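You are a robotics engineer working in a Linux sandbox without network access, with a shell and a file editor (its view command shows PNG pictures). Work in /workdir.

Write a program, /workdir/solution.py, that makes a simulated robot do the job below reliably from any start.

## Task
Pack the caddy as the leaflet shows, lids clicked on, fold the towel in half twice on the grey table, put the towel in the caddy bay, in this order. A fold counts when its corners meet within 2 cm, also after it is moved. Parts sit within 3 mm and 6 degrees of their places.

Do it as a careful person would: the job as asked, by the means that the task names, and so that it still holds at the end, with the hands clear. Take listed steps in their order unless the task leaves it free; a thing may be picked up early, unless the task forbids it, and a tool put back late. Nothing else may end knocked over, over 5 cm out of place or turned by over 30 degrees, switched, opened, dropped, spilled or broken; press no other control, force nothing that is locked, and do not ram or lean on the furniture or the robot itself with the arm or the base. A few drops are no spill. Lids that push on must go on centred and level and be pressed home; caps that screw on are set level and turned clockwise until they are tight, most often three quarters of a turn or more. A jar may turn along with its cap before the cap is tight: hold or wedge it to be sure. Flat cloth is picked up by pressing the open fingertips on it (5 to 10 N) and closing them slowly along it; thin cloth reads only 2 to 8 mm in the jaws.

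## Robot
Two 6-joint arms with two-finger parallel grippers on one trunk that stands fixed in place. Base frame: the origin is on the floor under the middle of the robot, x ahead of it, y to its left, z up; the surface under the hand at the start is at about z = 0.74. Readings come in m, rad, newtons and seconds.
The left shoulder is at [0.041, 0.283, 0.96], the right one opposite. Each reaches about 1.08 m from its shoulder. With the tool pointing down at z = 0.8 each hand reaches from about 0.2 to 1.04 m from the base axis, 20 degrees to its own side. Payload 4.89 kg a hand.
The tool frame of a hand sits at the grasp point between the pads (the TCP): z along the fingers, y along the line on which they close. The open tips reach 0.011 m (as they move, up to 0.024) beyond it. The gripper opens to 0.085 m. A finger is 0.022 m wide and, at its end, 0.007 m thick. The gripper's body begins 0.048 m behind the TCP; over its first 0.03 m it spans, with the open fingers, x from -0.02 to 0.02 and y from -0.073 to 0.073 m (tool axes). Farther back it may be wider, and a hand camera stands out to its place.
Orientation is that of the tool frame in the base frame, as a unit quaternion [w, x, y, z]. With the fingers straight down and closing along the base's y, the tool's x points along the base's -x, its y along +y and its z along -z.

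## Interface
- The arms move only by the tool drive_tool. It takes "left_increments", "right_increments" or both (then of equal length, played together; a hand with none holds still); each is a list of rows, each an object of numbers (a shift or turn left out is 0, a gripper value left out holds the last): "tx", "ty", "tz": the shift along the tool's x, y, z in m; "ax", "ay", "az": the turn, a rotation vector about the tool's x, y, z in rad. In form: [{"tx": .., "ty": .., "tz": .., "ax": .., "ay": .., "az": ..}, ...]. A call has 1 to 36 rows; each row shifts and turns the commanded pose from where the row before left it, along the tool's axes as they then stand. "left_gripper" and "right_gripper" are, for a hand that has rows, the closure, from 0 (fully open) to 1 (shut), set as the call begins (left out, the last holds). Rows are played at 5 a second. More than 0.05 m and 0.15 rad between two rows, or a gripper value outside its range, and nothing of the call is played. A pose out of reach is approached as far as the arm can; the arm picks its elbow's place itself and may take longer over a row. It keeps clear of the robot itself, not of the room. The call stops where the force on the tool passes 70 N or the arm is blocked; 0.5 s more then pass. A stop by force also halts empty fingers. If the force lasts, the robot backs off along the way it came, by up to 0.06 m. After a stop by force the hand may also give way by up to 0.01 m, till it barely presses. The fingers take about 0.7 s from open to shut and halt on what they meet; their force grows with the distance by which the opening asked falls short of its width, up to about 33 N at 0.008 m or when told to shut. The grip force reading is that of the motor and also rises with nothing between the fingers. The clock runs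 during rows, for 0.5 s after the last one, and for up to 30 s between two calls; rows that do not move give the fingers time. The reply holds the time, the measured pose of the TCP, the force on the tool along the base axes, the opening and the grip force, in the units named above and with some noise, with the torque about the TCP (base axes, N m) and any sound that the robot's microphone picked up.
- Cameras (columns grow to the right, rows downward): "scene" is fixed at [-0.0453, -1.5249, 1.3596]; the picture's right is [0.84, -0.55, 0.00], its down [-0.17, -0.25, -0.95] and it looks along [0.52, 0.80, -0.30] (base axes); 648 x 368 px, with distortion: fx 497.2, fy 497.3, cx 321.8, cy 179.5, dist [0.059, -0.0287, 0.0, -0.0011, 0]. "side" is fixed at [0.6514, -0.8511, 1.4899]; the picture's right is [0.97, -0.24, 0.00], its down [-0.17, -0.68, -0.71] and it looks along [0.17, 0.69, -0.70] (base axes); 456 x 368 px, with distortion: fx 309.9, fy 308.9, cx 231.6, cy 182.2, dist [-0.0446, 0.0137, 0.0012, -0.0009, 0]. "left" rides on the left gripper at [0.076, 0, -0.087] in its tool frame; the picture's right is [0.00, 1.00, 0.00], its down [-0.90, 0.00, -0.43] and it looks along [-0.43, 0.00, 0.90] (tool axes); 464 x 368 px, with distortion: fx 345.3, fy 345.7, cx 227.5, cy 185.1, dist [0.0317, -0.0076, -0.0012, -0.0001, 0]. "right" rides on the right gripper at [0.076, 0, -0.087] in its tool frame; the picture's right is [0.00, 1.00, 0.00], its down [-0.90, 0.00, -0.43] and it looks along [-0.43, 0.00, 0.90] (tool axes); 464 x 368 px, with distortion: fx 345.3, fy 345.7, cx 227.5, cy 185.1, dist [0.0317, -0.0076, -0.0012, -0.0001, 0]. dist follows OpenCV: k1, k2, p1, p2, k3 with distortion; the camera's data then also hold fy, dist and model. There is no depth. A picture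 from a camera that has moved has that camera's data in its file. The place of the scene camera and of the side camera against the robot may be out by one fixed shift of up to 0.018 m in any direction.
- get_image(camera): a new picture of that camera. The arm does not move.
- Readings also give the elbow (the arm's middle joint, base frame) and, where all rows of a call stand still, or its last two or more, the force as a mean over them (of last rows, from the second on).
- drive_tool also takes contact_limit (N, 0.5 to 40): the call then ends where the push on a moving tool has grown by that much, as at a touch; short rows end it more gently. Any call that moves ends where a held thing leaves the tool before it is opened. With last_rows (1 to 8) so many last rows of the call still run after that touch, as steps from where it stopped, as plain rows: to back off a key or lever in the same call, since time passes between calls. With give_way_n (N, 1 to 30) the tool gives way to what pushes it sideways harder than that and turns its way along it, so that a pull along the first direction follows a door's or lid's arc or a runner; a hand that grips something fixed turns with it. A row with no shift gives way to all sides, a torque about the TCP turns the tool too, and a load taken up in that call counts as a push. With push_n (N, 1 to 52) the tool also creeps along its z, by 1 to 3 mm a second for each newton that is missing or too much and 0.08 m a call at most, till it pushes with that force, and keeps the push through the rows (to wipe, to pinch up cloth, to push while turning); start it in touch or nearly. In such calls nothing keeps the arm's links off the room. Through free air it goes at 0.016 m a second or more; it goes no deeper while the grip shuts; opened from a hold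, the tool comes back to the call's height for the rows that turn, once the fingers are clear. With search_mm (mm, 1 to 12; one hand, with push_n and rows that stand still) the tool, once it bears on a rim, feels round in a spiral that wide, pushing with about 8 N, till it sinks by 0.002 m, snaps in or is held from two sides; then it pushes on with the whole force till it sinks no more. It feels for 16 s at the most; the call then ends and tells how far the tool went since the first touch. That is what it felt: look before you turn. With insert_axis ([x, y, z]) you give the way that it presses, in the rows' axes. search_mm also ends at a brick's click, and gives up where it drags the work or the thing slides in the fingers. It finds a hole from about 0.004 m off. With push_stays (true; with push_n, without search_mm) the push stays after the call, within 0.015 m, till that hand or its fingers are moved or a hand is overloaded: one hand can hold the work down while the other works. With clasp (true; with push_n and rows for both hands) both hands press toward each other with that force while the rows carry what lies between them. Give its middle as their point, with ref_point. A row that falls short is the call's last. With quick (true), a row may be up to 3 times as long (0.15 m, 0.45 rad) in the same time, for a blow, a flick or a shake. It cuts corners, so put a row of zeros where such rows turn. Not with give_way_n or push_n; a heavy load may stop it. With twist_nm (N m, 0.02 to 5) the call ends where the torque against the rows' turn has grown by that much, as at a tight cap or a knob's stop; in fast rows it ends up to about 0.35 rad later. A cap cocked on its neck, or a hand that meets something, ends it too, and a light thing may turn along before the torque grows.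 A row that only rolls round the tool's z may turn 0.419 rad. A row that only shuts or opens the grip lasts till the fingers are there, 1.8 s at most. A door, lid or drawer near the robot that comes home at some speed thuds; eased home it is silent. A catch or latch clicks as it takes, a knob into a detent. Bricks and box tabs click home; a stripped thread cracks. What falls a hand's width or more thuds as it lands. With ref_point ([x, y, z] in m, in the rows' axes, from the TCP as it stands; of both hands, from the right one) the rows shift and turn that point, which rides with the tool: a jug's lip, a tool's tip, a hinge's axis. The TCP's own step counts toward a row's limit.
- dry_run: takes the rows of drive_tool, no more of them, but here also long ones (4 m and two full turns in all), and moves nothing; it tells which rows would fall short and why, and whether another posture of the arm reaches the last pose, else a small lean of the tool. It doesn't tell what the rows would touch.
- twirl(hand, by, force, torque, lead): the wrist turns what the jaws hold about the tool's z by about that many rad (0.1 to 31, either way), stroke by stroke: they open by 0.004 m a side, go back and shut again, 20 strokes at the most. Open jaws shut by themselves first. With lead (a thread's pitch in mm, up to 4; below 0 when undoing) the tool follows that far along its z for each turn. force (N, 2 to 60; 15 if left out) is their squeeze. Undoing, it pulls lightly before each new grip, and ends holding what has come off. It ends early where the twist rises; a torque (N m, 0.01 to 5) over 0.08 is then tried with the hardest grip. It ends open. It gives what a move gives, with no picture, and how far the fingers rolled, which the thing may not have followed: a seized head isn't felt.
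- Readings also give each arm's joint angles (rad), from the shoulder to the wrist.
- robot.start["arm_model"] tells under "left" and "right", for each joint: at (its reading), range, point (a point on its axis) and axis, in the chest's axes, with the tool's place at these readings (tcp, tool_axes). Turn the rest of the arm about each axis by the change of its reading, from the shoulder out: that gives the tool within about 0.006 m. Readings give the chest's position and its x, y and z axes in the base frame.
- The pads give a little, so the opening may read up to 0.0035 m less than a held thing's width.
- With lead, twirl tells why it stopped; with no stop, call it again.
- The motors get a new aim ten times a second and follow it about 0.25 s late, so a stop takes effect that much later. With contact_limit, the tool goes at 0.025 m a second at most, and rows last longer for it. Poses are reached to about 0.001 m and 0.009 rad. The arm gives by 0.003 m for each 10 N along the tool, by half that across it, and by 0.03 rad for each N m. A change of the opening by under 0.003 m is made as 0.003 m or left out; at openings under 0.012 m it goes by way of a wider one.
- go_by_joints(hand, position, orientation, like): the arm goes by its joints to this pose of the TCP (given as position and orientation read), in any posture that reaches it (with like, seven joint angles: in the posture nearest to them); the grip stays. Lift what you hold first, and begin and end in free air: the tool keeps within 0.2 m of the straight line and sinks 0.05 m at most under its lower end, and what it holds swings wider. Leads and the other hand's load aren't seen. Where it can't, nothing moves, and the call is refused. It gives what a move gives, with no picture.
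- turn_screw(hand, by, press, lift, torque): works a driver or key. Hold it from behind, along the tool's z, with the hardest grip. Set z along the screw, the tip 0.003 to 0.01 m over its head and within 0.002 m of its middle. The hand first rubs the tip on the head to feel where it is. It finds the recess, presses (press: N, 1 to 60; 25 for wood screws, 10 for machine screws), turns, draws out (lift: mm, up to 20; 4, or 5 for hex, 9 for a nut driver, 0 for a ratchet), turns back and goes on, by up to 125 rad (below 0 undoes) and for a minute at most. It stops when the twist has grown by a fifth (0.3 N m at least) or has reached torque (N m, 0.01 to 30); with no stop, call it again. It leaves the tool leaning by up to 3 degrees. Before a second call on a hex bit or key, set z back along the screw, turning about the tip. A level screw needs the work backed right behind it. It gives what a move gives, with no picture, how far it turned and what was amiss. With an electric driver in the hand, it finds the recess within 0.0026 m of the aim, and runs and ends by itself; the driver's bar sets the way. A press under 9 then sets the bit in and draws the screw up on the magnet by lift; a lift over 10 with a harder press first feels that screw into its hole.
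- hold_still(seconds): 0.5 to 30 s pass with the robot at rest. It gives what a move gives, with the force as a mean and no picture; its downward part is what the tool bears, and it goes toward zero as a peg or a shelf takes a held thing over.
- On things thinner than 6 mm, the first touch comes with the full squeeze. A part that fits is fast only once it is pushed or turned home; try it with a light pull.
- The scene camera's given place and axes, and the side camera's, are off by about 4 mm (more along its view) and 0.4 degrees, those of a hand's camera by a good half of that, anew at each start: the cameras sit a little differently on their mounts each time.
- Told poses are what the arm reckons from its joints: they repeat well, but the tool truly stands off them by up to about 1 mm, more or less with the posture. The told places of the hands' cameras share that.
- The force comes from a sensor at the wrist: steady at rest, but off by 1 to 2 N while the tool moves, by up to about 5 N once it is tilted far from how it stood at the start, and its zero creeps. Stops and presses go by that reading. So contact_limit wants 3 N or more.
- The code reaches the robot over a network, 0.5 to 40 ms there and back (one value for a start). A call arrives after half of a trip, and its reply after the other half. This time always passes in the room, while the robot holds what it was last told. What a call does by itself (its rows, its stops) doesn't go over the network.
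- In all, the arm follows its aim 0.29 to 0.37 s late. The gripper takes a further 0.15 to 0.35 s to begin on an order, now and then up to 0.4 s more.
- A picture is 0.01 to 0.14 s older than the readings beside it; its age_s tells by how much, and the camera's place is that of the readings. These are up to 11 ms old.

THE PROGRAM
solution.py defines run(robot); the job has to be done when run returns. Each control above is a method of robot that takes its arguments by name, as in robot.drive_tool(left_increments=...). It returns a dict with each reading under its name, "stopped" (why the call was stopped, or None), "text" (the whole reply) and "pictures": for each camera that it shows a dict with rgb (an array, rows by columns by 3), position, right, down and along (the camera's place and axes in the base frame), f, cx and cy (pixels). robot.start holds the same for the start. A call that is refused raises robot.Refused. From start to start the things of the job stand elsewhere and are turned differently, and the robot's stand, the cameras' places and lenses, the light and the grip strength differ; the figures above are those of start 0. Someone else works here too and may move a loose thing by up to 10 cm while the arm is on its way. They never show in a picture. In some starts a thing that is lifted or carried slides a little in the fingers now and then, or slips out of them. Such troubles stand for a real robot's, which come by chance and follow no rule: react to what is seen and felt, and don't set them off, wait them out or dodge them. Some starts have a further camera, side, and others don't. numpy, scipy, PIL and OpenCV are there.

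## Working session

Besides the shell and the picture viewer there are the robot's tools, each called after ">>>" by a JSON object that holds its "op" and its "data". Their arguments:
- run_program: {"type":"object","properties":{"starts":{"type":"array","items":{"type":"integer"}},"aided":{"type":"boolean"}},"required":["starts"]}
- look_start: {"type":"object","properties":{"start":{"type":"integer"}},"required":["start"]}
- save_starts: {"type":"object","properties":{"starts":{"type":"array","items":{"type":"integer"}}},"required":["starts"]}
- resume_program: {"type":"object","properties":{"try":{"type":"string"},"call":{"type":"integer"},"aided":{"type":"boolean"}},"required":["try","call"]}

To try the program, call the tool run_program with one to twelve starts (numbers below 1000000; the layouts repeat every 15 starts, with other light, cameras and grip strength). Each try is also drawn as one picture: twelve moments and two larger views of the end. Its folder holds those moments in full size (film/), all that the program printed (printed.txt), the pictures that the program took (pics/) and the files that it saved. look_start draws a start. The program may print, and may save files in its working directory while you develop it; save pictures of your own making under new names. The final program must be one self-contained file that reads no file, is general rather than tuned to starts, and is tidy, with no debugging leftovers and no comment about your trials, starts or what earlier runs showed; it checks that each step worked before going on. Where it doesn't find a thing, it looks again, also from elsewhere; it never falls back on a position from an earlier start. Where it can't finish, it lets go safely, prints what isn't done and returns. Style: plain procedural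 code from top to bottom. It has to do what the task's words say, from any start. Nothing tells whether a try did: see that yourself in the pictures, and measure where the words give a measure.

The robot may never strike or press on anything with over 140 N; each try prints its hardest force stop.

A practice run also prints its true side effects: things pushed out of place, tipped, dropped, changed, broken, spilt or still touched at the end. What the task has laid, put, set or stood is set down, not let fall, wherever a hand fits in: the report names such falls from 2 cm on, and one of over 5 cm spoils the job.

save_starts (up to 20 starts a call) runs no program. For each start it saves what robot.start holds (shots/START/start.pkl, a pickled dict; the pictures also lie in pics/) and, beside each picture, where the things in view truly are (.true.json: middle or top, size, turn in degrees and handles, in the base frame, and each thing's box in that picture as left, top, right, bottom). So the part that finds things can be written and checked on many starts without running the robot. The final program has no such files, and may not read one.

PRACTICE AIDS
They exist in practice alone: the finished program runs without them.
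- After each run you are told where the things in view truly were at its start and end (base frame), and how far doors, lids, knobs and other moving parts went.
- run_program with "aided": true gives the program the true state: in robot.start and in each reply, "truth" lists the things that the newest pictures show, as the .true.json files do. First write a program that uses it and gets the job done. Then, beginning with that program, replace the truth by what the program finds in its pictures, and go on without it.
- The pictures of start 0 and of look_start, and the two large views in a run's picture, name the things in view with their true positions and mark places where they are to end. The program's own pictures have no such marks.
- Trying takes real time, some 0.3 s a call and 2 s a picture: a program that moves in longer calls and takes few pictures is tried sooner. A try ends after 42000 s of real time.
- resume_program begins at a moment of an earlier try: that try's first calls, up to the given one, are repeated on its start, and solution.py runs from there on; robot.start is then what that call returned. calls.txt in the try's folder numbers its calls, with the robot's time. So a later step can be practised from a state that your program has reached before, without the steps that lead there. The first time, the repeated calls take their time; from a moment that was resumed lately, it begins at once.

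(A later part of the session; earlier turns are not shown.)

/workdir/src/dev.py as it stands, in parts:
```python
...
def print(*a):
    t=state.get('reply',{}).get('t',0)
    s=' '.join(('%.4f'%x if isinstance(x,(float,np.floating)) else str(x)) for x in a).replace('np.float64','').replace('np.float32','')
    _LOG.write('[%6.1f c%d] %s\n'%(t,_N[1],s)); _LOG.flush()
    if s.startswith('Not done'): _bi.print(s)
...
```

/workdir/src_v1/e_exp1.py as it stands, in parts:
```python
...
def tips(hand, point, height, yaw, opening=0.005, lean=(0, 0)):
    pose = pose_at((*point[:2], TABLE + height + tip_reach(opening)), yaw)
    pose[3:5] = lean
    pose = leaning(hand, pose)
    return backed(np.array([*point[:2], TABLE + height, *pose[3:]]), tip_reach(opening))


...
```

View /workdir/v/a.png

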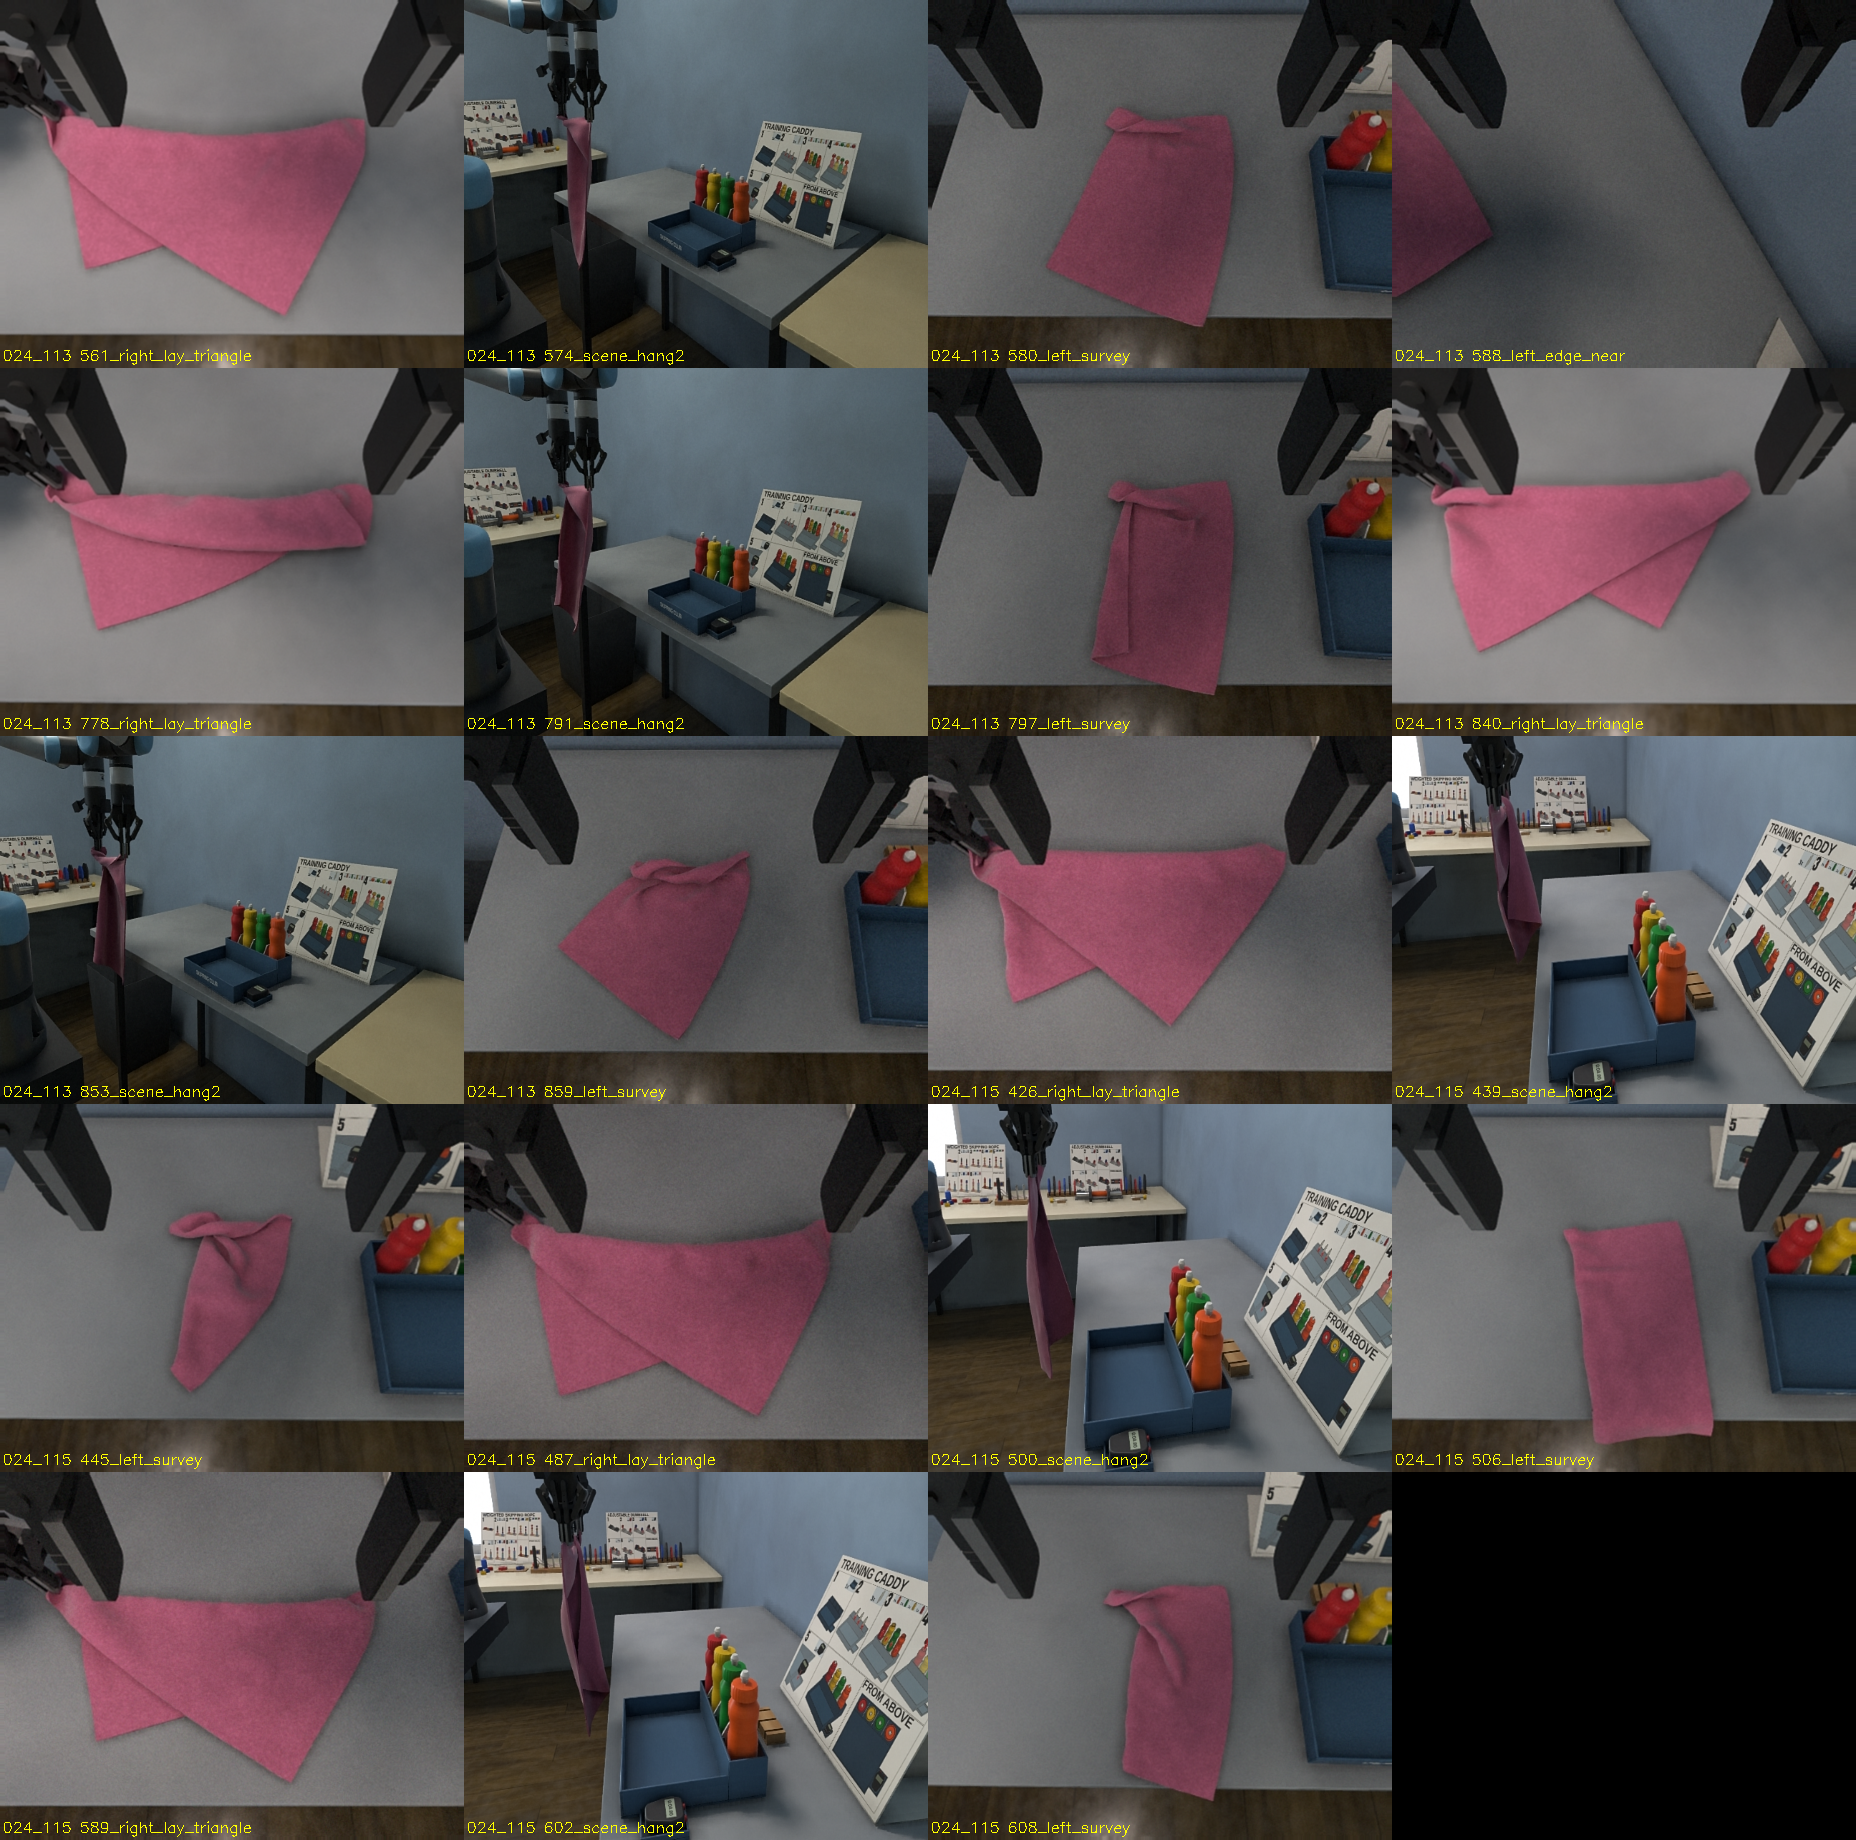

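```bash
cd /workdir; ls runs | cut -d_ -f1 | uniq -c | tr '\n' ' '; cat > t_dr.py <<'EOF'
import re,sys,glob,numpy as np
for run in sys.argv[1].split(','):
  for f in sorted(glob.glob(f'runs/{run}_start*/log.txt')):
    L=open(f).read().split('\n'); pressed=None; first=None; n=0
    for i,l in enumerate(L):
        m=re.search(r'c(\d+)\] (.*)',l)
        if not m: continue
        c,t=int(m[1]),m[2]
        if t.startswith('pressed'): pressed=float(t.split()[1])
        if t.startswith('PEEK pinched') and 'not seen' not in t:
            C=np.array(eval(re.search(r'\[\[.*?\]\]',t).group(0))); tips=eval(t.split('tips ')[1])
            if len(tips)==1: first=(c,pressed,tips[0][:2],int(np.linalg.norm(C-tips[0],axis=1).min()),C[np.argmin(np.linalg.norm(C-tips[0],axis=1))][2]); n+=1
        if t.startswith('trail length'): tr=float(t.split()[2])
        if t.startswith('holding'):
            v=re.search(r"'left', array\(([\d.]+)",t); lo=float(v[1]) if v else None
        if t.startswith('beneath'):
            ben=t; lo0=lo
            res=next((x for x in L[i:] if 'near corners' in x or 'Trying' in x),'')
            a=re.search(r'\] ([\d.]+) area ([\d.]+)',res); nxt=L[L.index(res)+1] if res else ''
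            print(f.split('/')[1],'c%d'%c,'pinch#%d'%n,first,'trail %.3f'%tr,'l%.1f'%(lo0*1000),ben,'->',a.groups() if a else res[-30:],'FAIL' if 'Trying' in nxt or not a else '')
EOF
python3 t_dr.py 018,019,020,021,022,024
```

```text
      1 002       4 003       4 005      12 006      12 007      12 008      12 009       1 010       1 011      12 012       1 013      12 014      12 015      12 016      12 017       1 018      12 019       1 020      12 021      12 022       1 023      12 024 019_start72 c406 pinch#1 (381, 0.0033, [728, 394], 2, np.int64(2)) trail 0.466 l3.6 beneath False 0.2363 -> ('0.2733', '1.0067') 
019_start78 c521 pinch#1 (496, 0.0037, [683, 301], 1, np.int64(2)) trail 0.459 l3.5 beneath False 0.2411 -> ('0.2677', '0.9787') 
019_start79 c466 pinch#1 (441, 0.0037, [649, 234], 1, np.int64(2)) trail 0.460 l5.3 beneath False 0.2442 -> ('0.2687', '0.9911') 
019_start82 c521 pinch#1 (496, 0.0036, [686, 368], 3, np.int64(2)) trail 0.461 l4.0 beneath False 0.2354 -> ('0.2697', '1.0018') 
019_start82 c690 pinch#2 (665, 0.0072, [703, 119], 2, np.int64(3)) trail 0.463 l4.0 beneath False 0.2495 -> ('0.2690', '0.9994') 
021_start84 c120 pinch#3 (94, 0.0031, [600, 119], 27, np.int64(3)) trail 0.445 l3.2 beneath False 0.2412 -> ('0.2700', '0.9392') FAIL
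021_start84 c181 pinch#4 (155, 0.0048, [966, 120], 3, np.int64(4)) trail 0.461 l6.5 beneath False 0.2328 -> ('0.2700', '0.8726') 
021_start85 c94 pinch#2 (68, 0.0039, [682, 72], 13, np.int64(14)) trail 0.465 l2.3 beneath False 0.2484 -> ('0.2693', '0.9532') 
021_start86 c91 pinch#2 (66, 0.0038, [755, 302], 4, np.int64(2)) trail 0.457 l4.0 beneath False 0.2342 -> ('0.2717', '0.9670') 
021_start87 c55 pinch#1 (30, 0.0033, [725, 392], 0, np.int64(2)) trail 0.449 l4.1 beneath False 0.2399 -> ('0.3443', '0.9779') FAIL
021_start87 c115 pinch#2 (90, 0.0085, [950, 116], 12, np.int64(17)) trail 0.427 l4.1 beneath False 0.2394 -> ('0.2743', '0.9418') 
021_start88 c55 pinch#1 (30, 0.0033, [689, 251], 1, np.int64(2)) trail 0.456 l5.2 beneath False 0.2451 -> ('0.2728', '1.0741') 
021_start88 c251 pinch#3 (226, 0.0037, [799, 39], 9, np.int64(11)) trail 0.463 l2.8 beneath False 0.2337 -> ('0.2777', '0.9142') FAIL
021_start89 c131 pinch#5 (105, 0.0029, [652, 167], 14, np.int64(15)) trail 0.452 l4.8 beneath True 0.1907 -> ht hand fell short of its goal FAIL
021_start89 c200 pinch#6 (174, 0.0162, [941, -13], 25, np.int64(10)) trail 0.450 l4.0 beneath False 0.2448 -> d pose is now the measured one FAIL
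021_start90 c55 pinch#1 (30, 0.0029, [701, 349], 2, np.int64(3)) trail 0.465 l4.0 beneath False 0.2466 -> ('0.2680', '0.9259') FAIL
021_start91 c127 pinch#3 (102, 0.0041, [778, 229], 10, np.int64(2)) trail 0.462 l4.4 beneath False 0.2422 -> ('0.2717', '0.9875') 
021_start92 c56 pinch#1 (30, 0.0029, [722, 341], 2, np.int64(2)) trail 0.455 l4.1 beneath False 0.2433 -> ('0.2703', '0.9372') 
021_start93 c56 pinch#1 (30, 0.004, [686, 300], 2, np.int64(2)) trail 0.450 l4.0 beneath False 0.2500 -> ('0.2731', '0.9919') 
021_start94 c55 pinch#1 (30, 0.0034, [653, 236], 1, np.int64(2)) trail 0.467 l5.3 beneath False 0.2419 -> ('0.2690', '0.9332') 
021_start94 c225 pinch#3 (200, 0.0036, [695, 164], 2, np.int64(2)) trail 0.468 l4.0 beneath True 0.2078 -> ('0.1368', '0.6111') FAIL
021_start95 c56 pinch#1 (30, 0.0035, [657, 413], 2, np.int64(2)) trail 0.430 l4.0 beneath False 0.2375 -> ('0.2718', '0.9470') 
022_start100 c467 pinch#4 (440, 0.0039, [680, 31], 1, np.int64(2)) trail 0.446 l3.6 beneath False 0.2408 -> ('0.2717', '0.9893') 
022_start101 c417 pinch#2 (391, 0.0025, [663, 95], 3, np.int64(3)) trail 0.463 l4.5 beneath False 0.2535 -> ('0.2677', '0.9736') 
022_start102 c388 pinch#1 (362, 0.0036, [728, 391], 3, np.int64(2)) trail 0.465 l4.0 beneath False 0.2452 -> ('0.2660', '0.9658') 
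022_start103 c385 pinch#1 (359, 0.0038, [693, 249], 2, np.int64(2)) trail 0.443 l4.0 beneath False 0.2433 -> ('0.2683', '0.9839') 
022_start104 c460 pinch#1 (434, 0.0038, [729, 220], 8, np.int64(3)) trail 0.447 l3.4 beneath False 0.2513 -> ('0.2699', '0.9862') 
022_start104 c644 pinch#4 (618, 0.0035, [812, 79], 2, np.int64(2)) trail 0.461 l4.9 beneath False 0.2398 -> ('0.2657', '0.9633') 
022_start105 c390 pinch#1 (363, 0.0027, [702, 347], 1, np.int64(3)) trail 0.445 l3.6 beneath False 0.2443 -> ('0.2721', '0.9971') 
022_start106 c370 pinch#2 (344, 0.0037, [668, 32], 3, np.int64(2)) trail 0.481 l3.8 beneath False 0.2467 -> ('0.2652', '0.9597') 
022_start107 c359 pinch#1 (333, 0.0035, [725, 341], 1, np.int64(2)) trail 0.458 l3.6 beneath False 0.2350 -> ('0.2688', '0.9896') 
022_start96 c460 pinch#2 (434, 0.0041, [770, 20], 1, np.int64(2)) trail 0.451 l4.1 beneath True 0.2026 -> ('0.2722', '0.8260') FAIL
022_start96 c521 pinch#3 (495, 0.0039, [696, 223], 14, np.int64(16)) trail 0.469 l2.7 beneath False 0.2530 -> ('0.2671', '0.9742') 
022_start97 c355 pinch#1 (329, 0.0028, [684, 371], 3, np.int64(2)) trail 0.463 l4.0 beneath False 0.2332 -> ('0.2690', '0.9859') 
022_start98 c442 pinch#2 (416, 0.0025, [699, 25], 2, np.int64(3)) trail 0.459 l4.7 beneath False 0.2434 -> ('0.2620', '0.9755') 
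022_start99 c355 pinch#1 (329, 0.0032, [657, 248], 1, np.int64(2)) trail 0.437 l4.8 beneath False 0.2454 -> ('0.2707', '0.9957') 
024_start108 c405 pinch#1 (379, 0.003, [685, 299], 1, np.int64(2)) trail 0.452 l4.8 beneath False 0.2417 -> ('0.2727', '0.9991') 
024_start109 c348 pinch#1 (322, 0.0036, [652, 231], 5, np.int64(2)) trail 0.464 l4.1 beneath False 0.2374 -> ('0.2687', '0.9925') 
024_start110 c444 pinch#2 (418, 0.0036, [703, 65], 5, np.int64(2)) trail 0.426 l3.5 beneath False 0.2489 -> ('0.2690', '0.9947') 
024_start111 c455 pinch#3 (428, 0.0036, [663, 79], 5, np.int64(7)) trail 0.450 l3.2 beneath False 0.2393 -> ('0.2717', '0.9993') 
024_start112 c409 pinch#1 (383, 0.0037, [686, 370], 3, np.int64(2)) trail 0.451 l4.8 beneath False 0.2355 -> ('0.2630', '0.9338') 
024_start112 c720 pinch#9 (693, 0.0027, [665, 22], 3, np.int64(4)) trail 0.436 l4.1 beneath False 0.2382 -> ('0.2677', '0.9843') 
024_start113 c432 pinch#2 (406, 0.0036, [691, 24], 2, np.int64(2)) trail 0.479 l4.5 beneath False 0.2567 -> ('0.2648', '0.9378') 
024_start113 c561 pinch#4 (535, 0.0064, [771, 158], 3, np.int64(1)) trail 0.460 l2.8 beneath True 0.2078 -> ('0.2741', '0.8715') FAIL
024_start113 c678 pinch#8 (652, 0.0063, [644, 71], 30, np.int64(10)) trail 0.433 l5.9 beneath True 0.2047 -> d pose is now the measured one FAIL
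024_start113 c778 pinch#11 (751, 0.0035, [792, 25], 3, np.int64(2)) trail 0.422 l5.3 beneath True 0.2042 -> ('0.2035', '0.7568') FAIL
024_start113 c840 pinch#12 (814, 0.0118, [945, 96], 31, np.int64(15)) trail 0.427 l3.9 beneath True 0.2228 -> ('0.2738', '0.6897') FAIL
024_start113 c902 pinch#13 (875, 0.0198, [951, -48], 17, np.int64(5)) trail 0.432 l2.5 beneath False 0.2447 ->  FAIL
024_start114 c453 pinch#1 (427, 0.0035, [652, 246], 2, np.int64(3)) trail 0.445 l3.6 beneath False 0.2419 -> ('0.2687', '0.9913') 
024_start115 c426 pinch#1 (400, 0.0063, [889, 323], 23, np.int64(7)) trail 0.423 l4.4 beneath True 0.2050 -> ('0.0361', '0.4618') FAIL
024_start115 c487 pinch#2 (461, 0.0034, [668, 110], 11, np.int64(13)) trail 0.479 l2.0 beneath False 0.2348 -> ('0.1815', '0.7416') FAIL
024_start115 c589 pinch#4 (562, 0.0034, [722, 261], 1, np.int64(3)) trail 0.468 l4.0 beneath True 0.2115 -> ('0.1461', '0.6377') FAIL
024_start115 c672 pinch#6 (645, 0.0066, [782, 88], 28, np.int64(30)) trail 0.433 l2.9 beneath False 0.2415 -> ('0.2738', '0.9967') 
024_start116 c336 pinch#1 (310, 0.0034, [689, 431], 4, np.int64(2)) trail 0.426 l3.9 beneath False 0.2425 -> ('0.2714', '0.9993') 
024_start117 c368 pinch#1 (342, 0.0032, [725, 392], 4, np.int64(2)) trail 0.466 l5.1 beneath False 0.2465 -> ('0.2693', '0.9909') 
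024_start118 c554 pinch#2 (528, 0.0039, [695, 19], 2, np.int64(2)) trail 0.459 l3.6 beneath False 0.2430 -> ('0.2668', '0.9773') 
024_start119 c479 pinch#1 (452, 0.0041, [731, 219], 6, np.int64(3)) trail 0.451 l4.8 beneath False 0.2538 -> ('0.2640', '0.9661') 
```

```bash
cd /workdir; ls; wc -l src/*.py final.py; cat build.sh
```

```text
__pycache__
build.sh
cases.py
cases19.py
e1.py
e10.py
e11.py
e2.py
e3.py
e4.py
e5.py
e6.py
e7.py
e8.py
e9.py
emb.py
fake.py
final.py
final_before_wrap.py
geo.py
mont.py
noted.py
off.py
pics
pk.py
runs
shots
solution.py
src
src_bak_019
src_bak_020
src_bak_021
src_bak_022
src_v1
start0
sub.py
t_acc.py
t_c.py
t_cb.py
t_cm.py
t_dr.py
t_e.py
t_ear.py
t_ear2.py
t_ear3.py
t_f.py
t_g.py
t_h.py
t_h2.py
t_j.py
t_k.py
t_l.py
t_m.py
t_model.py
t_n.py
t_o.py
t_pack.py
t_pd.py
t_plan.py
t_q.py
t_r.py
t_s.py
t_towel.py
t_u.py
t_v.py
t_vis.py
t_w.py
t_x.py
t_y.py
t_z.py
tc.py
tl.sh
v
   216 src/a_head.py
   105 src/b_motion.py
   516 src/c_vision.py
   337 src/d2_rescue.py
   106 src/d3_steps.py
   631 src/d_pack.py
    79 src/dev.py
   457 src/e_towel.py
    19 src/x1.py
    14 src/x10.py
    23 src/x2.py
    71 src/x3.py
    36 src/x4.py
    11 src/x5.py
    84 src/x6.py
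    21 src/x7.py
    29 src/x8.py
    17 src/x9.py
    62 src/x_base.py
     2 src/x_st.py
    25 src/z_run.py
  2348 final.py
  5209 total
#!/bin/bash
cd /workdir
cat src/a_head.py src/b_motion.py src/c_vision.py src/d_pack.py src/d2_rescue.py src/d3_steps.py src/e_towel.py src/z_run.py > noted.py
grep -vE '^\s*(note|peek)\(' noted.py > final.py
cat noted.py src/dev.py $@ > solution.py
python3 -m py_compile solution.py final.py
```

```bash
cd /workdir; cat src/e_towel.py | sed -n 1,420p
```

```text
# ---------------------------------------------------------------- handling cloth

def cloth_pose(hand, point, height, yaw, lean=(0.0, 0.0), opening=0.004):
    """The pose with the fingertips at a height over a table point, leaning outward as far as the reach needs."""
    pose = np.array([*point[:2], TABLE + height, *lean, yaw])
    outward = unit(pose[:2] - PAN_AXIS[hand][:2])
    for _ in range(50):
        if spare_reach(hand, backed(pose, tip_reach(opening))) >= 0.012:
            break
        pose[3:5] += DEGREE * outward
    return within_reach(hand, backed(pose, tip_reach(opening)), 0.008)


def level_pose(point, height, roll, opening):
    """The nearly level pose, one finger over the other, with the lower fingertip at a height over a table point."""
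    middle = np.array([*point, TABLE + height]) + opening / 2 * np.array([np.cos(LEVEL), 0.0, np.sin(LEVEL)])
    return backed(np.array([*middle, LEVEL, 0.0, roll]), tip_reach(opening))


def holding_hem(hem, roll, layers=0, opening=AJAR):
    """The pose of a hand that has the towel's hem between its fingers, over so many layers of cloth."""
    return level_pose(hem + (HEM_DEPTH, 0.0), 0.0105 + layers * LAYER, roll, opening)


def over(hand, height):
    """The hand's pose with the fingertips at least this high."""
    return cloth_pose(hand, tips_of(hand), max(height, tips_of(hand)[2] - TABLE), pose_of(hand)[5])


def stand_by(hand):
    """Where a hand waits while the other works on the towel."""
    return pose_at((0.47, state["middle"] + 0.05 + SIDE[hand] * 0.4, 1.02), -SIDE[hand] * 55 * DEGREE, 20 * DEGREE)


def alone(hand, *poses, opening=FULL_OPENING):
    """Bring one empty hand through poses over the towel while the other stands by."""
    other = HANDS[hand == "left"]
    move_hands({hand: [over(hand, 0.2), *poses], other: [over(other, 0.2)] + [stand_by(other)] * len(poses)},
               openings={hand: opening, other: FULL_OPENING}, rest=1)


def survey(hand, point, height):
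    """One hand's view of the towel from over a point."""
    alone(hand, cloth_pose(hand, np.array(point), height, 0.0))
    return look(hand)


def edge_near(hand, point, way, aside):
    """Where the hand's camera sees the towel's edge stand out farthest against a direction, near a point."""
    points, seen = towel_outline(look(hand))
    ahead, across = relative((*point, bearing(way)), points).T
    near = seen & (np.abs(ahead) < 0.045) & (np.abs(across) < aside)
    if not near.any():
        raise Trouble("the towel isn't where it was seen")
    return points[near & (ahead < ahead[near].min() + 0.0015)].mean(0)


def pinch(hand, point, way, about, bite, aside=0.03):
    """Pinch the towel at a point of its edge: one finger holds it down while the other sweeps the edge up against it.

    The way leads into the cloth, and the hand's yaw stays near the one given.
    """
    opening, yaw = bite + 0.016, about + wrapped(bearing(way) - np.pi / 2 - about, np.pi)
    move(hand, over(hand, 0.13), cloth_pose(hand, point, 0.13, yaw), opening=FULL_OPENING, rest=1)
    edge = edge_near(hand, point, way, aside)
    note("close look", (edge - point) * 1000)

    def jaws(width, height, tilt=0.0):
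        return cloth_pose(hand, edge + (bite - width / 2 * np.cos(tilt)) * way, height - width / 2 * np.sin(tilt),
                          yaw, tilt * way, width)

    move(hand, jaws(opening, 0.06), jaws(opening, 0.04), opening=opening)
    if not feel(hand, jaws(opening, 0.016), 6.0, 0.005):
        feel(hand, jaws(opening, -0.001), 6.0, 0.003)
    thick = tips_of(hand)[2] - TABLE
    note("pressed", thick, reading(hand, "force"))
    for width in np.linspace(opening, 0.0, 5)[int(thick < 0.0045):]:
        tilt = np.arcsin(np.clip((thick - 0.002) / (width + 0.007), 0.0, 0.4))
        follow({hand: [jaws(width, thick, tilt)]}, rest=1, push_n=7, openings={hand: width})
    state["pinching"].add(hand)
    peek("pinched")
    check_grips()


def take_hem(hems, rolls, opening):
    """Grip the towel by its faces where its hem overhangs the table: the lower finger goes under it and lifts it."""
    edge, paths = state["edge"] - 0.005, {}
    for hand, (x, y) in hems.items():
        stops = ((x - 0.04, 0.03), (x - 0.035, -0.034), (edge, -0.034))
        paths[hand] = [over(hand, 0.12), cloth_pose(hand, (edge - 0.02, y), 0.14, rolls[hand], (LEVEL / 2, 0.0)),
                       *(level_pose((ahead, y), height, rolls[hand], opening) for ahead, height in stops)]
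    move_hands(paths, openings=dict.fromkeys(hems, opening), step=0.03, rest=1)
    peek("under")
    move_hands({hand: [level_pose((edge, hem[1]), 0.0105, rolls[hand], opening),
                       holding_hem(hem, rolls[hand], opening=opening)] for hand, hem in hems.items()}, step=0.012)
    wait(hems, 1, AJAR)
    move_hands({hand: [holding_hem(hem, rolls[hand])] for hand, hem in hems.items()})
    wait(hems, 1, 0.0)
    state["pinching"] |= set(hems)
    peek("clasped", list(hems))
    check_grips()


def leave_hem(hands):
    state["pinching"] -= set(hands)
    wait(hands, 1, AJAR)
    peek("opened")
    move_hands({hand: [shifted(pose_of(hand), (-0.055, 0.0, 0.0))] for hand in hands}, step=0.014)


def check_grips():
    note("holding", [(hand, reading(hand, "opening"), reading(hand, "force")) for hand in state["pinching"]])
    if any(reading(hand, "opening") < 0.001 for hand in state["pinching"]):
        raise Trouble("the towel isn't in the fingers")


def haul(paths, step=0.04, rest=0):
    """Move the hands that hold the towel."""
    if not follow(paths, step=step, rest=rest):
        raise Trouble("the towel slipped or caught: " + state["reply"]["stopped"])
    check_grips()


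def unpinch(hands, away=(0.0, 0.0, 0.03), opening=0.05):
    state["pinching"] -= set(hands)
    wait(hands, 1, opening)
    move_hands({hand: [shifted(pose_of(hand), away)] for hand in hands}, step=0.015)


def lay_off():
    """Lay the towel on the table from whichever hand still holds it."""
    holding = [hand for hand in HANDS if hand in state["pinching"] and reading(hand, "opening") > 0.001][:1]
    for hand in state["pinching"] - set(holding):
        set_jaws(hand, 0.05)
    state["pinching"] = set(holding)
    for hand in holding:
        other, y = HANDS[hand == "left"], state["middle"]
        move(other, over(other, 0.2), stand_by(other))
        move(hand, over(hand, 0.5), cloth_pose(hand, (0.76, y - 0.04), 0.5, 0.0),
             cloth_pose(hand, (0.76, y + 0.22), 0.03, 0.0))
        unpinch([hand])


def abreast(span, y, yaws, stops):
    """Paths for both hands side by side; each stop is an x, a height and a tilt away from the robot."""
    return {hand: [cloth_pose(hand, (x, y + SIDE[hand] * span / 2), height, yaw * DEGREE, (tilt * DEGREE, 0.0))
                   for x, height, tilt in stops] for hand, yaw in zip(HANDS, yaws)}


def drape(span, drop, y, yaws, hems, height):
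    """Holding two corners a span apart, let the towel hang before the table, then draw it out over the edge.

    The hems are the x at which its lower end is to lie, on the left and on the right.
    """
    haul({hand: [over(hand, 0.12)] for hand in HANDS})
    edge, top = state["edge"], max(drop + 0.03, 0.34)
    haul(abreast(span, y, yaws, [(edge + 0.05, top, 0), (edge - 0.08, top, 0), (edge - 0.08, drop - 0.1, 0)]), rest=1)
    peek("hang2")
    haul({hand: abreast(span, y, yaws, [(edge + 0.1, drop / 2.5, 0), (hem + drop - 0.05, height + 0.02, 0),
                                        (hem + drop, height, 0)])[hand] for hand, hem in zip(HANDS, hems)}, 0.035)
    peek("draped")


# ---------------------------------------------------------------- spreading the towel

def pull_out(points):
    """Lift the towel out of the caddy by its middle and lay it on the table."""
    caddy = state["caddy"]
    spot = placed(caddy, np.clip(relative(caddy, points.mean(0)), (-0.05, -0.085), (0.02, 0.085)))
    alone("right", *(cloth_pose("right", spot, height, caddy[2]) for height in (0.25, 0.08)), opening=0.06)
    feel("right", cloth_pose("right", spot, 0.004, caddy[2], opening=0.06), 6.0)
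    for width in (0.04, 0.02, 0.0):
        wait(["right"], 2, width, push_n=7)
    state["pinching"].add("right")
    haul({"right": [over("right", 0.08), cloth_pose("right", spot - (0.04, 0.0), 0.5, 0.0)]}, 0.02)
    lay_off()


def inward(points, tip):
    """The way into the cloth from a corner of its outline."""
    return unit(unit(points[np.abs(length(points - tip) - 0.03) < 0.005] - tip).mean(0))


def flaw(corner):
    """How unlike a flat corner of the towel a corner of its outline is."""
    return (abs(corner["angle"] - 88 * DEGREE) / 3 + 150 * corner["crooked"]
            + 10 * (corner["tip"][0] < state["edge"] + 0.008))


def trail():
    """Let the towel hang from the left hand and draw it out along the table; gives its outline and its trailing end."""
    y, here = state["middle"] + 0.06, tips_of("left")
    move("right", stand_by("right"))
    haul({"left": [over("left", 0.06), cloth_pose("left", (0.72, here[1] - 0.08), DIAGONAL + 0.01, 0.0),
                   cloth_pose("left", (0.7, y - 0.18), DIAGONAL + 0.01, 0.0)]}, rest=3)
    haul({"left": [cloth_pose("left", (0.7, y - 0.16), DIAGONAL - 0.05, 0.0),
                   cloth_pose("left", (0.72, y - 0.07), DIAGONAL - 0.08, 0.0),
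                   cloth_pose("left", (0.8, y + 0.25), 0.11, 0.0), cloth_pose("left", (0.82, y + 0.32), 0.04, 0.0)]})
    move("right", cloth_pose("right", (0.66, y - 0.07), 0.28, 0.0), rest=1)
    points, seen = towel_outline(look("right"))
    peek("trailed")
    return points, points[np.argmax(length(points - tips_of("left")[:2]) * seen)]


def lay_triangle(points, tip):
    """With the trailing end in the right hand, drape the towel over its diagonal.

    Gives its outline then, and the corners that lie clear on the robot's side of the diagonal, from the left hand on.
    """
    span = DIAGONAL - 2 * BITE - 0.018
    pinch("right", tip, inward(points, tip), 30 * DEGREE, BITE)
    drape(span, 0.21, state["middle"] + span / 2 - 0.11, (-30, 30), [state["edge"] + 0.05] * 2, 0.012)
    unpinch(["right"])
    held = tips_of("left")
    haul({"left": [cloth_pose("left", held, 0.02, 0.0, (0.0, -20 * DEGREE))],
          "right": [cloth_pose("right", (0.66, held[1] - 0.24), 0.28, 0.0)]}, rest=1)
    wait(["right"], 1, FULL_OPENING)
    points, seen = towel_outline(look("right"))
    note("triangle corners", [(corner["tip"], length(corner["tip"] - held[:2]), round(corner["angle"] / DEGREE), round(flaw(corner), 2)) for corner in towel_corners(points, seen)])
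    tips = [corner["tip"] for corner in towel_corners(points, seen) if flaw(corner) < 0.4
            and abs(corner["angle"] - np.pi / 2) < 12 * DEGREE and corner["tip"][0] < held[0] - 0.1]
    return points, sorted(tips, key=lambda tip: length(tip - held[:2]))


def spread(points, seen, setbacks):
    """Find two corners across the towel, from them the two of a short side, and lay it out by those."""
    corners = sorted(towel_corners(points, seen), key=flaw)
    note("heap corners", [(corner["tip"], round(corner["angle"] / DEGREE), round(flaw(corner), 2)) for corner in corners])
    tip = corners[setbacks // 2 % len(corners)]["tip"] if corners else points[np.argmax(points[:, 1])]
    for _ in range(4):
        pinch("left", tip, inward(points, tip), 45 * DEGREE, BITE)
        points, tip = trail()
        note("trail length", length(tip - tips_of("left")[:2]), tip)
        if length(tip - tips_of("left")[:2]) > DIAGONAL - BITE - 0.04:
            points, tips = lay_triangle(points, tip)
            if tips:
                tip = tips[0]
                if 0.19 < length(tip - tips_of("left")[:2]) < 0.27:
                    break
            else:
                points, tip = trail()
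        unpinch(["left"])
        move("right", stand_by("right"))
    else:
        raise Trouble("can't make out a short side of the towel")
    beneath = length(tip - tips_of("left")[:2]) < (0.224, 0.232, 0.215)[setbacks % 3]
    note("beneath", beneath, length(tip - tips_of("left")[:2]))
    inset, hem = BITE / np.sqrt(2), state["edge"] - OVERHANG - 0.002
    pinch("right", tip, inward(points, tip), 60 * DEGREE, BITE)
    drape(TOWEL_WIDTH - 2 * inset - 0.006, TOWEL_LENGTH - inset, state["middle"], (-60 if beneath else 60, 70),
          (hem - 0.014, hem), 0.012)
    unpinch(HANDS)


# ---------------------------------------------------------------- folding

def lies_open(points, seen):
    """Whether the towel lies spread out, with a short side along the table's edge."""
    left, right = (points[np.argmax(points @ (-1, SIDE[hand]))] for hand in HANDS)
    area = cv2.contourArea(points.astype(np.float32)) / (TOWEL_LENGTH * TOWEL_WIDTH)
    note("near corners", left, right, length(left - right), "area", area)
    off = np.abs((left + right) / 2 - (state["edge"] - OVERHANG, state["middle"]))
    return (area > 0.72 and abs(length(left - right) - TOWEL_WIDTH + 0.01) < 0.03 and abs(left[0] - right[0]) < 0.045
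            and np.all(off < (0.06, 0.05)))


def nudge(hand, corner, by):
    """Draw one side of the open towel away from the robot, or toward it, with a fingertip near its leading end."""
    spot = np.array([state["edge"] + (0.3 if by > 0 else 0.02 - by), corner[1] - SIDE[hand] * 0.03])
    spot[0] = max(spot[0], corner[0] + 0.02)
    alone(hand, *(cloth_pose(hand, spot, height, 0.0) for height in (0.07, 0.03)), opening=0.0)
    feel(hand, cloth_pose(hand, spot, -0.001, 0.0), 4.0)
    follow({hand: [shifted(pose_of(hand), (by, 0.0, 0.0))]}, step=0.006, push_n=5)


def overhanging_corners():
    """See to it that the near hem of the open towel hangs flat and a little over the table's edge; gives its corners.

    It is seen aslant from the front, so that a hem that droops looks as long as it is.
    """
    for allowed in (0.007, 0.007, 0.009, 0.011, 0.013, 0.013):
        outline = towel_outline(survey("right", (state["edge"] - 0.08, state["middle"] + 0.02), 0.22))
        corners = {hand: square_corner(*outline, (-1, SIDE[hand])) for hand in HANDS}
        note("hem corners", corners)
        peek("hem", ["right"])
        misses = np.array([state["edge"] - OVERHANG - 0.008 - corners[hand][0] for hand in HANDS])
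        if max(np.abs(misses).max(), np.ptp(misses)) < allowed:
            if any(dog_eared(*outline, (-1, SIDE[hand])) for hand in HANDS):
                raise Trouble("a corner of the towel is turned in")
            return corners
        for hand, miss in zip(HANDS, misses):
            if abs(miss) > 0.0035:
                nudge(hand, corners[hand], miss)
    raise Trouble("the towel's hem doesn't come to lie over the table's edge")


def first_fold():
    """Take the near corners, draw the towel out by them, and bring them back over the other two."""
    corners = overhanging_corners()
    y, edge, span = state["middle"], state["edge"], TOWEL_WIDTH - 2 * HEM_INSET
    take_hem({hand: corners[hand] - (0.0, SIDE[hand] * HEM_INSET) for hand in HANDS}, ROLLS, 0.065)
    longer = np.zeros(2)
    for allowed in (0.006, 0.008, 0.011):
        drape(span, TOWEL_LENGTH - HEM_DEPTH - 0.008, y, (-90, 90), edge - OVERHANG + 0.008 + longer, 0.035)
        haul(abreast(span, y, (-90, 90), [(edge + 0.3, 0.07, 0), (edge + 0.2, 0.125, 0), (edge + 0.125, 0.125, 0),
                                          (edge + 0.06, 0.1, 15), (edge + 0.015, 0.055, 40)]), 0.03, 1)
        seen = [(*towel_outline(look(hand)), (-1, SIDE[hand])) for hand in HANDS]
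        if any(dog_eared(*corner) for corner in seen):
            raise Trouble("a corner of the towel is turned in")
        left, right = lower = np.array([square_corner(*corner, 0.03) for corner in seen])
        note("lower corners", lower.tolist())
        peek("back")
        misses = edge - OVERHANG - lower[:, 0]
        longer += np.clip(misses, -0.03, 0.03)
        if (max(np.abs(misses).max(), np.ptp(misses)) < allowed
                and abs(left[1] - right[1] - TOWEL_WIDTH - 0.003) < 0.014):
            break
    else:
        raise Trouble("the towel doesn't come to lie straight")
    y, xs = right[1] + TOWEL_WIDTH / 2 + 0.001, lower[:, 0] + 0.002 - np.clip(longer, -0.008, 0.008)
    haul({hand: [holding_hem(np.array([x, y + SIDE[hand] * span / 2]), ROLLS[hand], 1)] for hand, x in zip(HANDS, xs)},
         0.015, 1)
    peek("over")
    leave_hem(HANDS)


def folded_corners(view, folds, facing=0.0, z=TABLE + LAYER):
    """Check the folded towel and give its outline's corners: near right, far right, far left, near left.

    Its hems lie at the near end when one faces along the heading given.
    """
    points, seen = towel_outline(view, z)
    frame = (0.0, 0.0, facing + wrapped(cv2.minAreaRect(points.astype(np.float32))[2] * DEGREE - facing, np.pi / 2))
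    corners = placed(frame, [square_corner(relative(frame, points), seen, way)
                             for way in ((-1, -1), (1, -1), (1, 1), (-1, 1))])
    sides, width = length(corners - np.roll(corners, -1, 0)), TOWEL_WIDTH / folds
    ways = unit(corners[[1, 3]] - corners[0])
    ledges = [ledge(view, z, corners[0], *pair) for pair in (ways, ways[::-1])]
    note("rectangle", sides, "ledges", np.array(ledges), "angle", wrapped(frame[2] - facing) / DEGREE)
    if np.any(np.abs(sides - (0.213, width + 0.008, 0.213, width - 0.007)) > (0.02, 0.025, 0.02, 0.03)):
        raise Trouble("the towel isn't folded in half")
    if np.hypot(*ledges) > 0.018:
        raise Trouble("the towel's corners don't meet")
    return corners


def second_fold(corners):
    """Turn the left half of the folded towel over onto the right half, like a page."""
    near_right, far_right, far_left, near_left = corners
    leftward, away = unit(near_left - near_right), unit(far_left - near_left)
    inset, depth = INSET(), 0.022
    move("right", over("right", 0.3))
    take_hem({"left": near_left - inset * leftward}, {"left": np.pi / 2}, 0.07)
    if reading("left", "opening") > 0.00525:
        leave_hem(["left"])
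        inset += 0.016
        take_hem({"left": near_left - inset * leftward}, {"left": np.pi / 2}, 0.07)
    for bite in (0.04, 0.046, 0.052):
        pinch("right", far_left - depth * away, -leftward, 0.0, bite, 0.006)
        if reading("right", "opening") > 0.0055:
            break
        unpinch(["right"], opening=bite + 0.025)
    else:
        raise Trouble("can't pinch both layers of the towel")
    goals = {"left": holding_hem(near_right + (inset + 0.008) * leftward - 0.004 * away, -np.pi / 2, 2),
             "right": cloth_pose("right", far_right - depth * away + (bite - 0.005) * leftward, 0.024,
                                 pose_of("right")[5], 15 * DEGREE * leftward)}
    paths = {}
    for hand, goal in goals.items():
        start = pose_of(hand)
        bow = np.array([-0.008 * (hand == "right"), 0.0, 0.39 * abs(goal[1] - start[1]), 0.0, 0.0, 0.0])
        paths[hand] = []
        for angle in np.linspace(0, np.pi, 13)[1:]:
            pose = start + (1 - np.cos(angle)) / 2 * (goal - start) + np.sin(angle) * bow
            pose[5] = start[5] + angle / np.pi * (goal - start)[5]
            paths[hand].append(pose)
    haul(paths, rest=1)
    peek("over")
    unpinch(["right"], (*(-0.055 * leftward), 0.02), bite + 0.01)
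    move("right", over("right", 0.15))
    peek("far let go", ["right"])
    leave_hem(["left"])


def stow_towel(corners):
    """Take the folded towel by its hem and draw it over the wall into the bay, the same side up."""
    caddy, inset = state["caddy"], 0.03
    take_hem({"right": corners[0] + inset * unit(corners[3] - corners[0])}, {"right": -np.pi / 2}, 0.08)
    if reading("right", "opening") < 0.0079:
        raise Trouble("not all four layers of the towel reach its corner")
    y, lean = tips_of("right")[1], 40 * DEGREE * heading(caddy[2] + np.pi / 2)

    def in_bay(along, height, share):
        point = placed(caddy, (TOWEL_WIDTH / 4 - 0.005 - inset, along))
        return cloth_pose("right", point, height, caddy[2], share * lean)

    low = 0.02
    while clearance(obstacles(), "right", in_bay(-0.073, low, 1.0), 0.032) < 0.003:
        low += 0.002
    note("low", low)
    haul({"right": [cloth_pose("right", (state["edge"] + 0.025, y), 0.09, -np.pi / 2, (45 * DEGREE, 0.0)),
                    cloth_pose("right", (state["edge"] + 0.085, y), 0.21, -np.pi / 2),
                    in_bay(max(relative(caddy, (0.7, y))[1], 0.22), 0.22, 0.0)]}, 0.03, 1)
    stops = [(0.19, 0.2, 0.2), (0.1, 0.16, 0.6), (0.03, 0.12, 0.9), (-0.04, low + 0.025, 1.0), (-0.073, low, 1.0)]
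    haul({"right": [in_bay(*stop) for stop in stops]}, 0.02, 1)
    peek("in bay")
    state["pinching"] = set()
    wait(["right"], 1, 0.032)
    move("right", raised(backed(pose_of("right"), 0.05), 0.005), step=0.012)
    view = view_from(pose_at((*placed(caddy, (0.095, -0.09)), 1.06), caddy[2], -20 * DEGREE))
    peek("end", ["right"])
    folded_corners(view, 2, caddy[2] + np.pi / 2, TABLE + 4 * LAYER)
    if np.any(np.abs(relative(caddy, towel_outline(view, TABLE + 4 * LAYER)[0])) > (0.106, 0.146)):
        raise Trouble("the towel hangs over the bay's wall")


def towel_on_table():
    """See where the towel lies, and get it out of the caddy if it is in there; gives the y of its middle."""
    move_hands({"left": [over("left", 0.2), overview_pose("left")], "right": [over("right", 0.2), above_caddy()]},
               openings=dict.fromkeys(HANDS, FULL_OPENING), rest=1)
```

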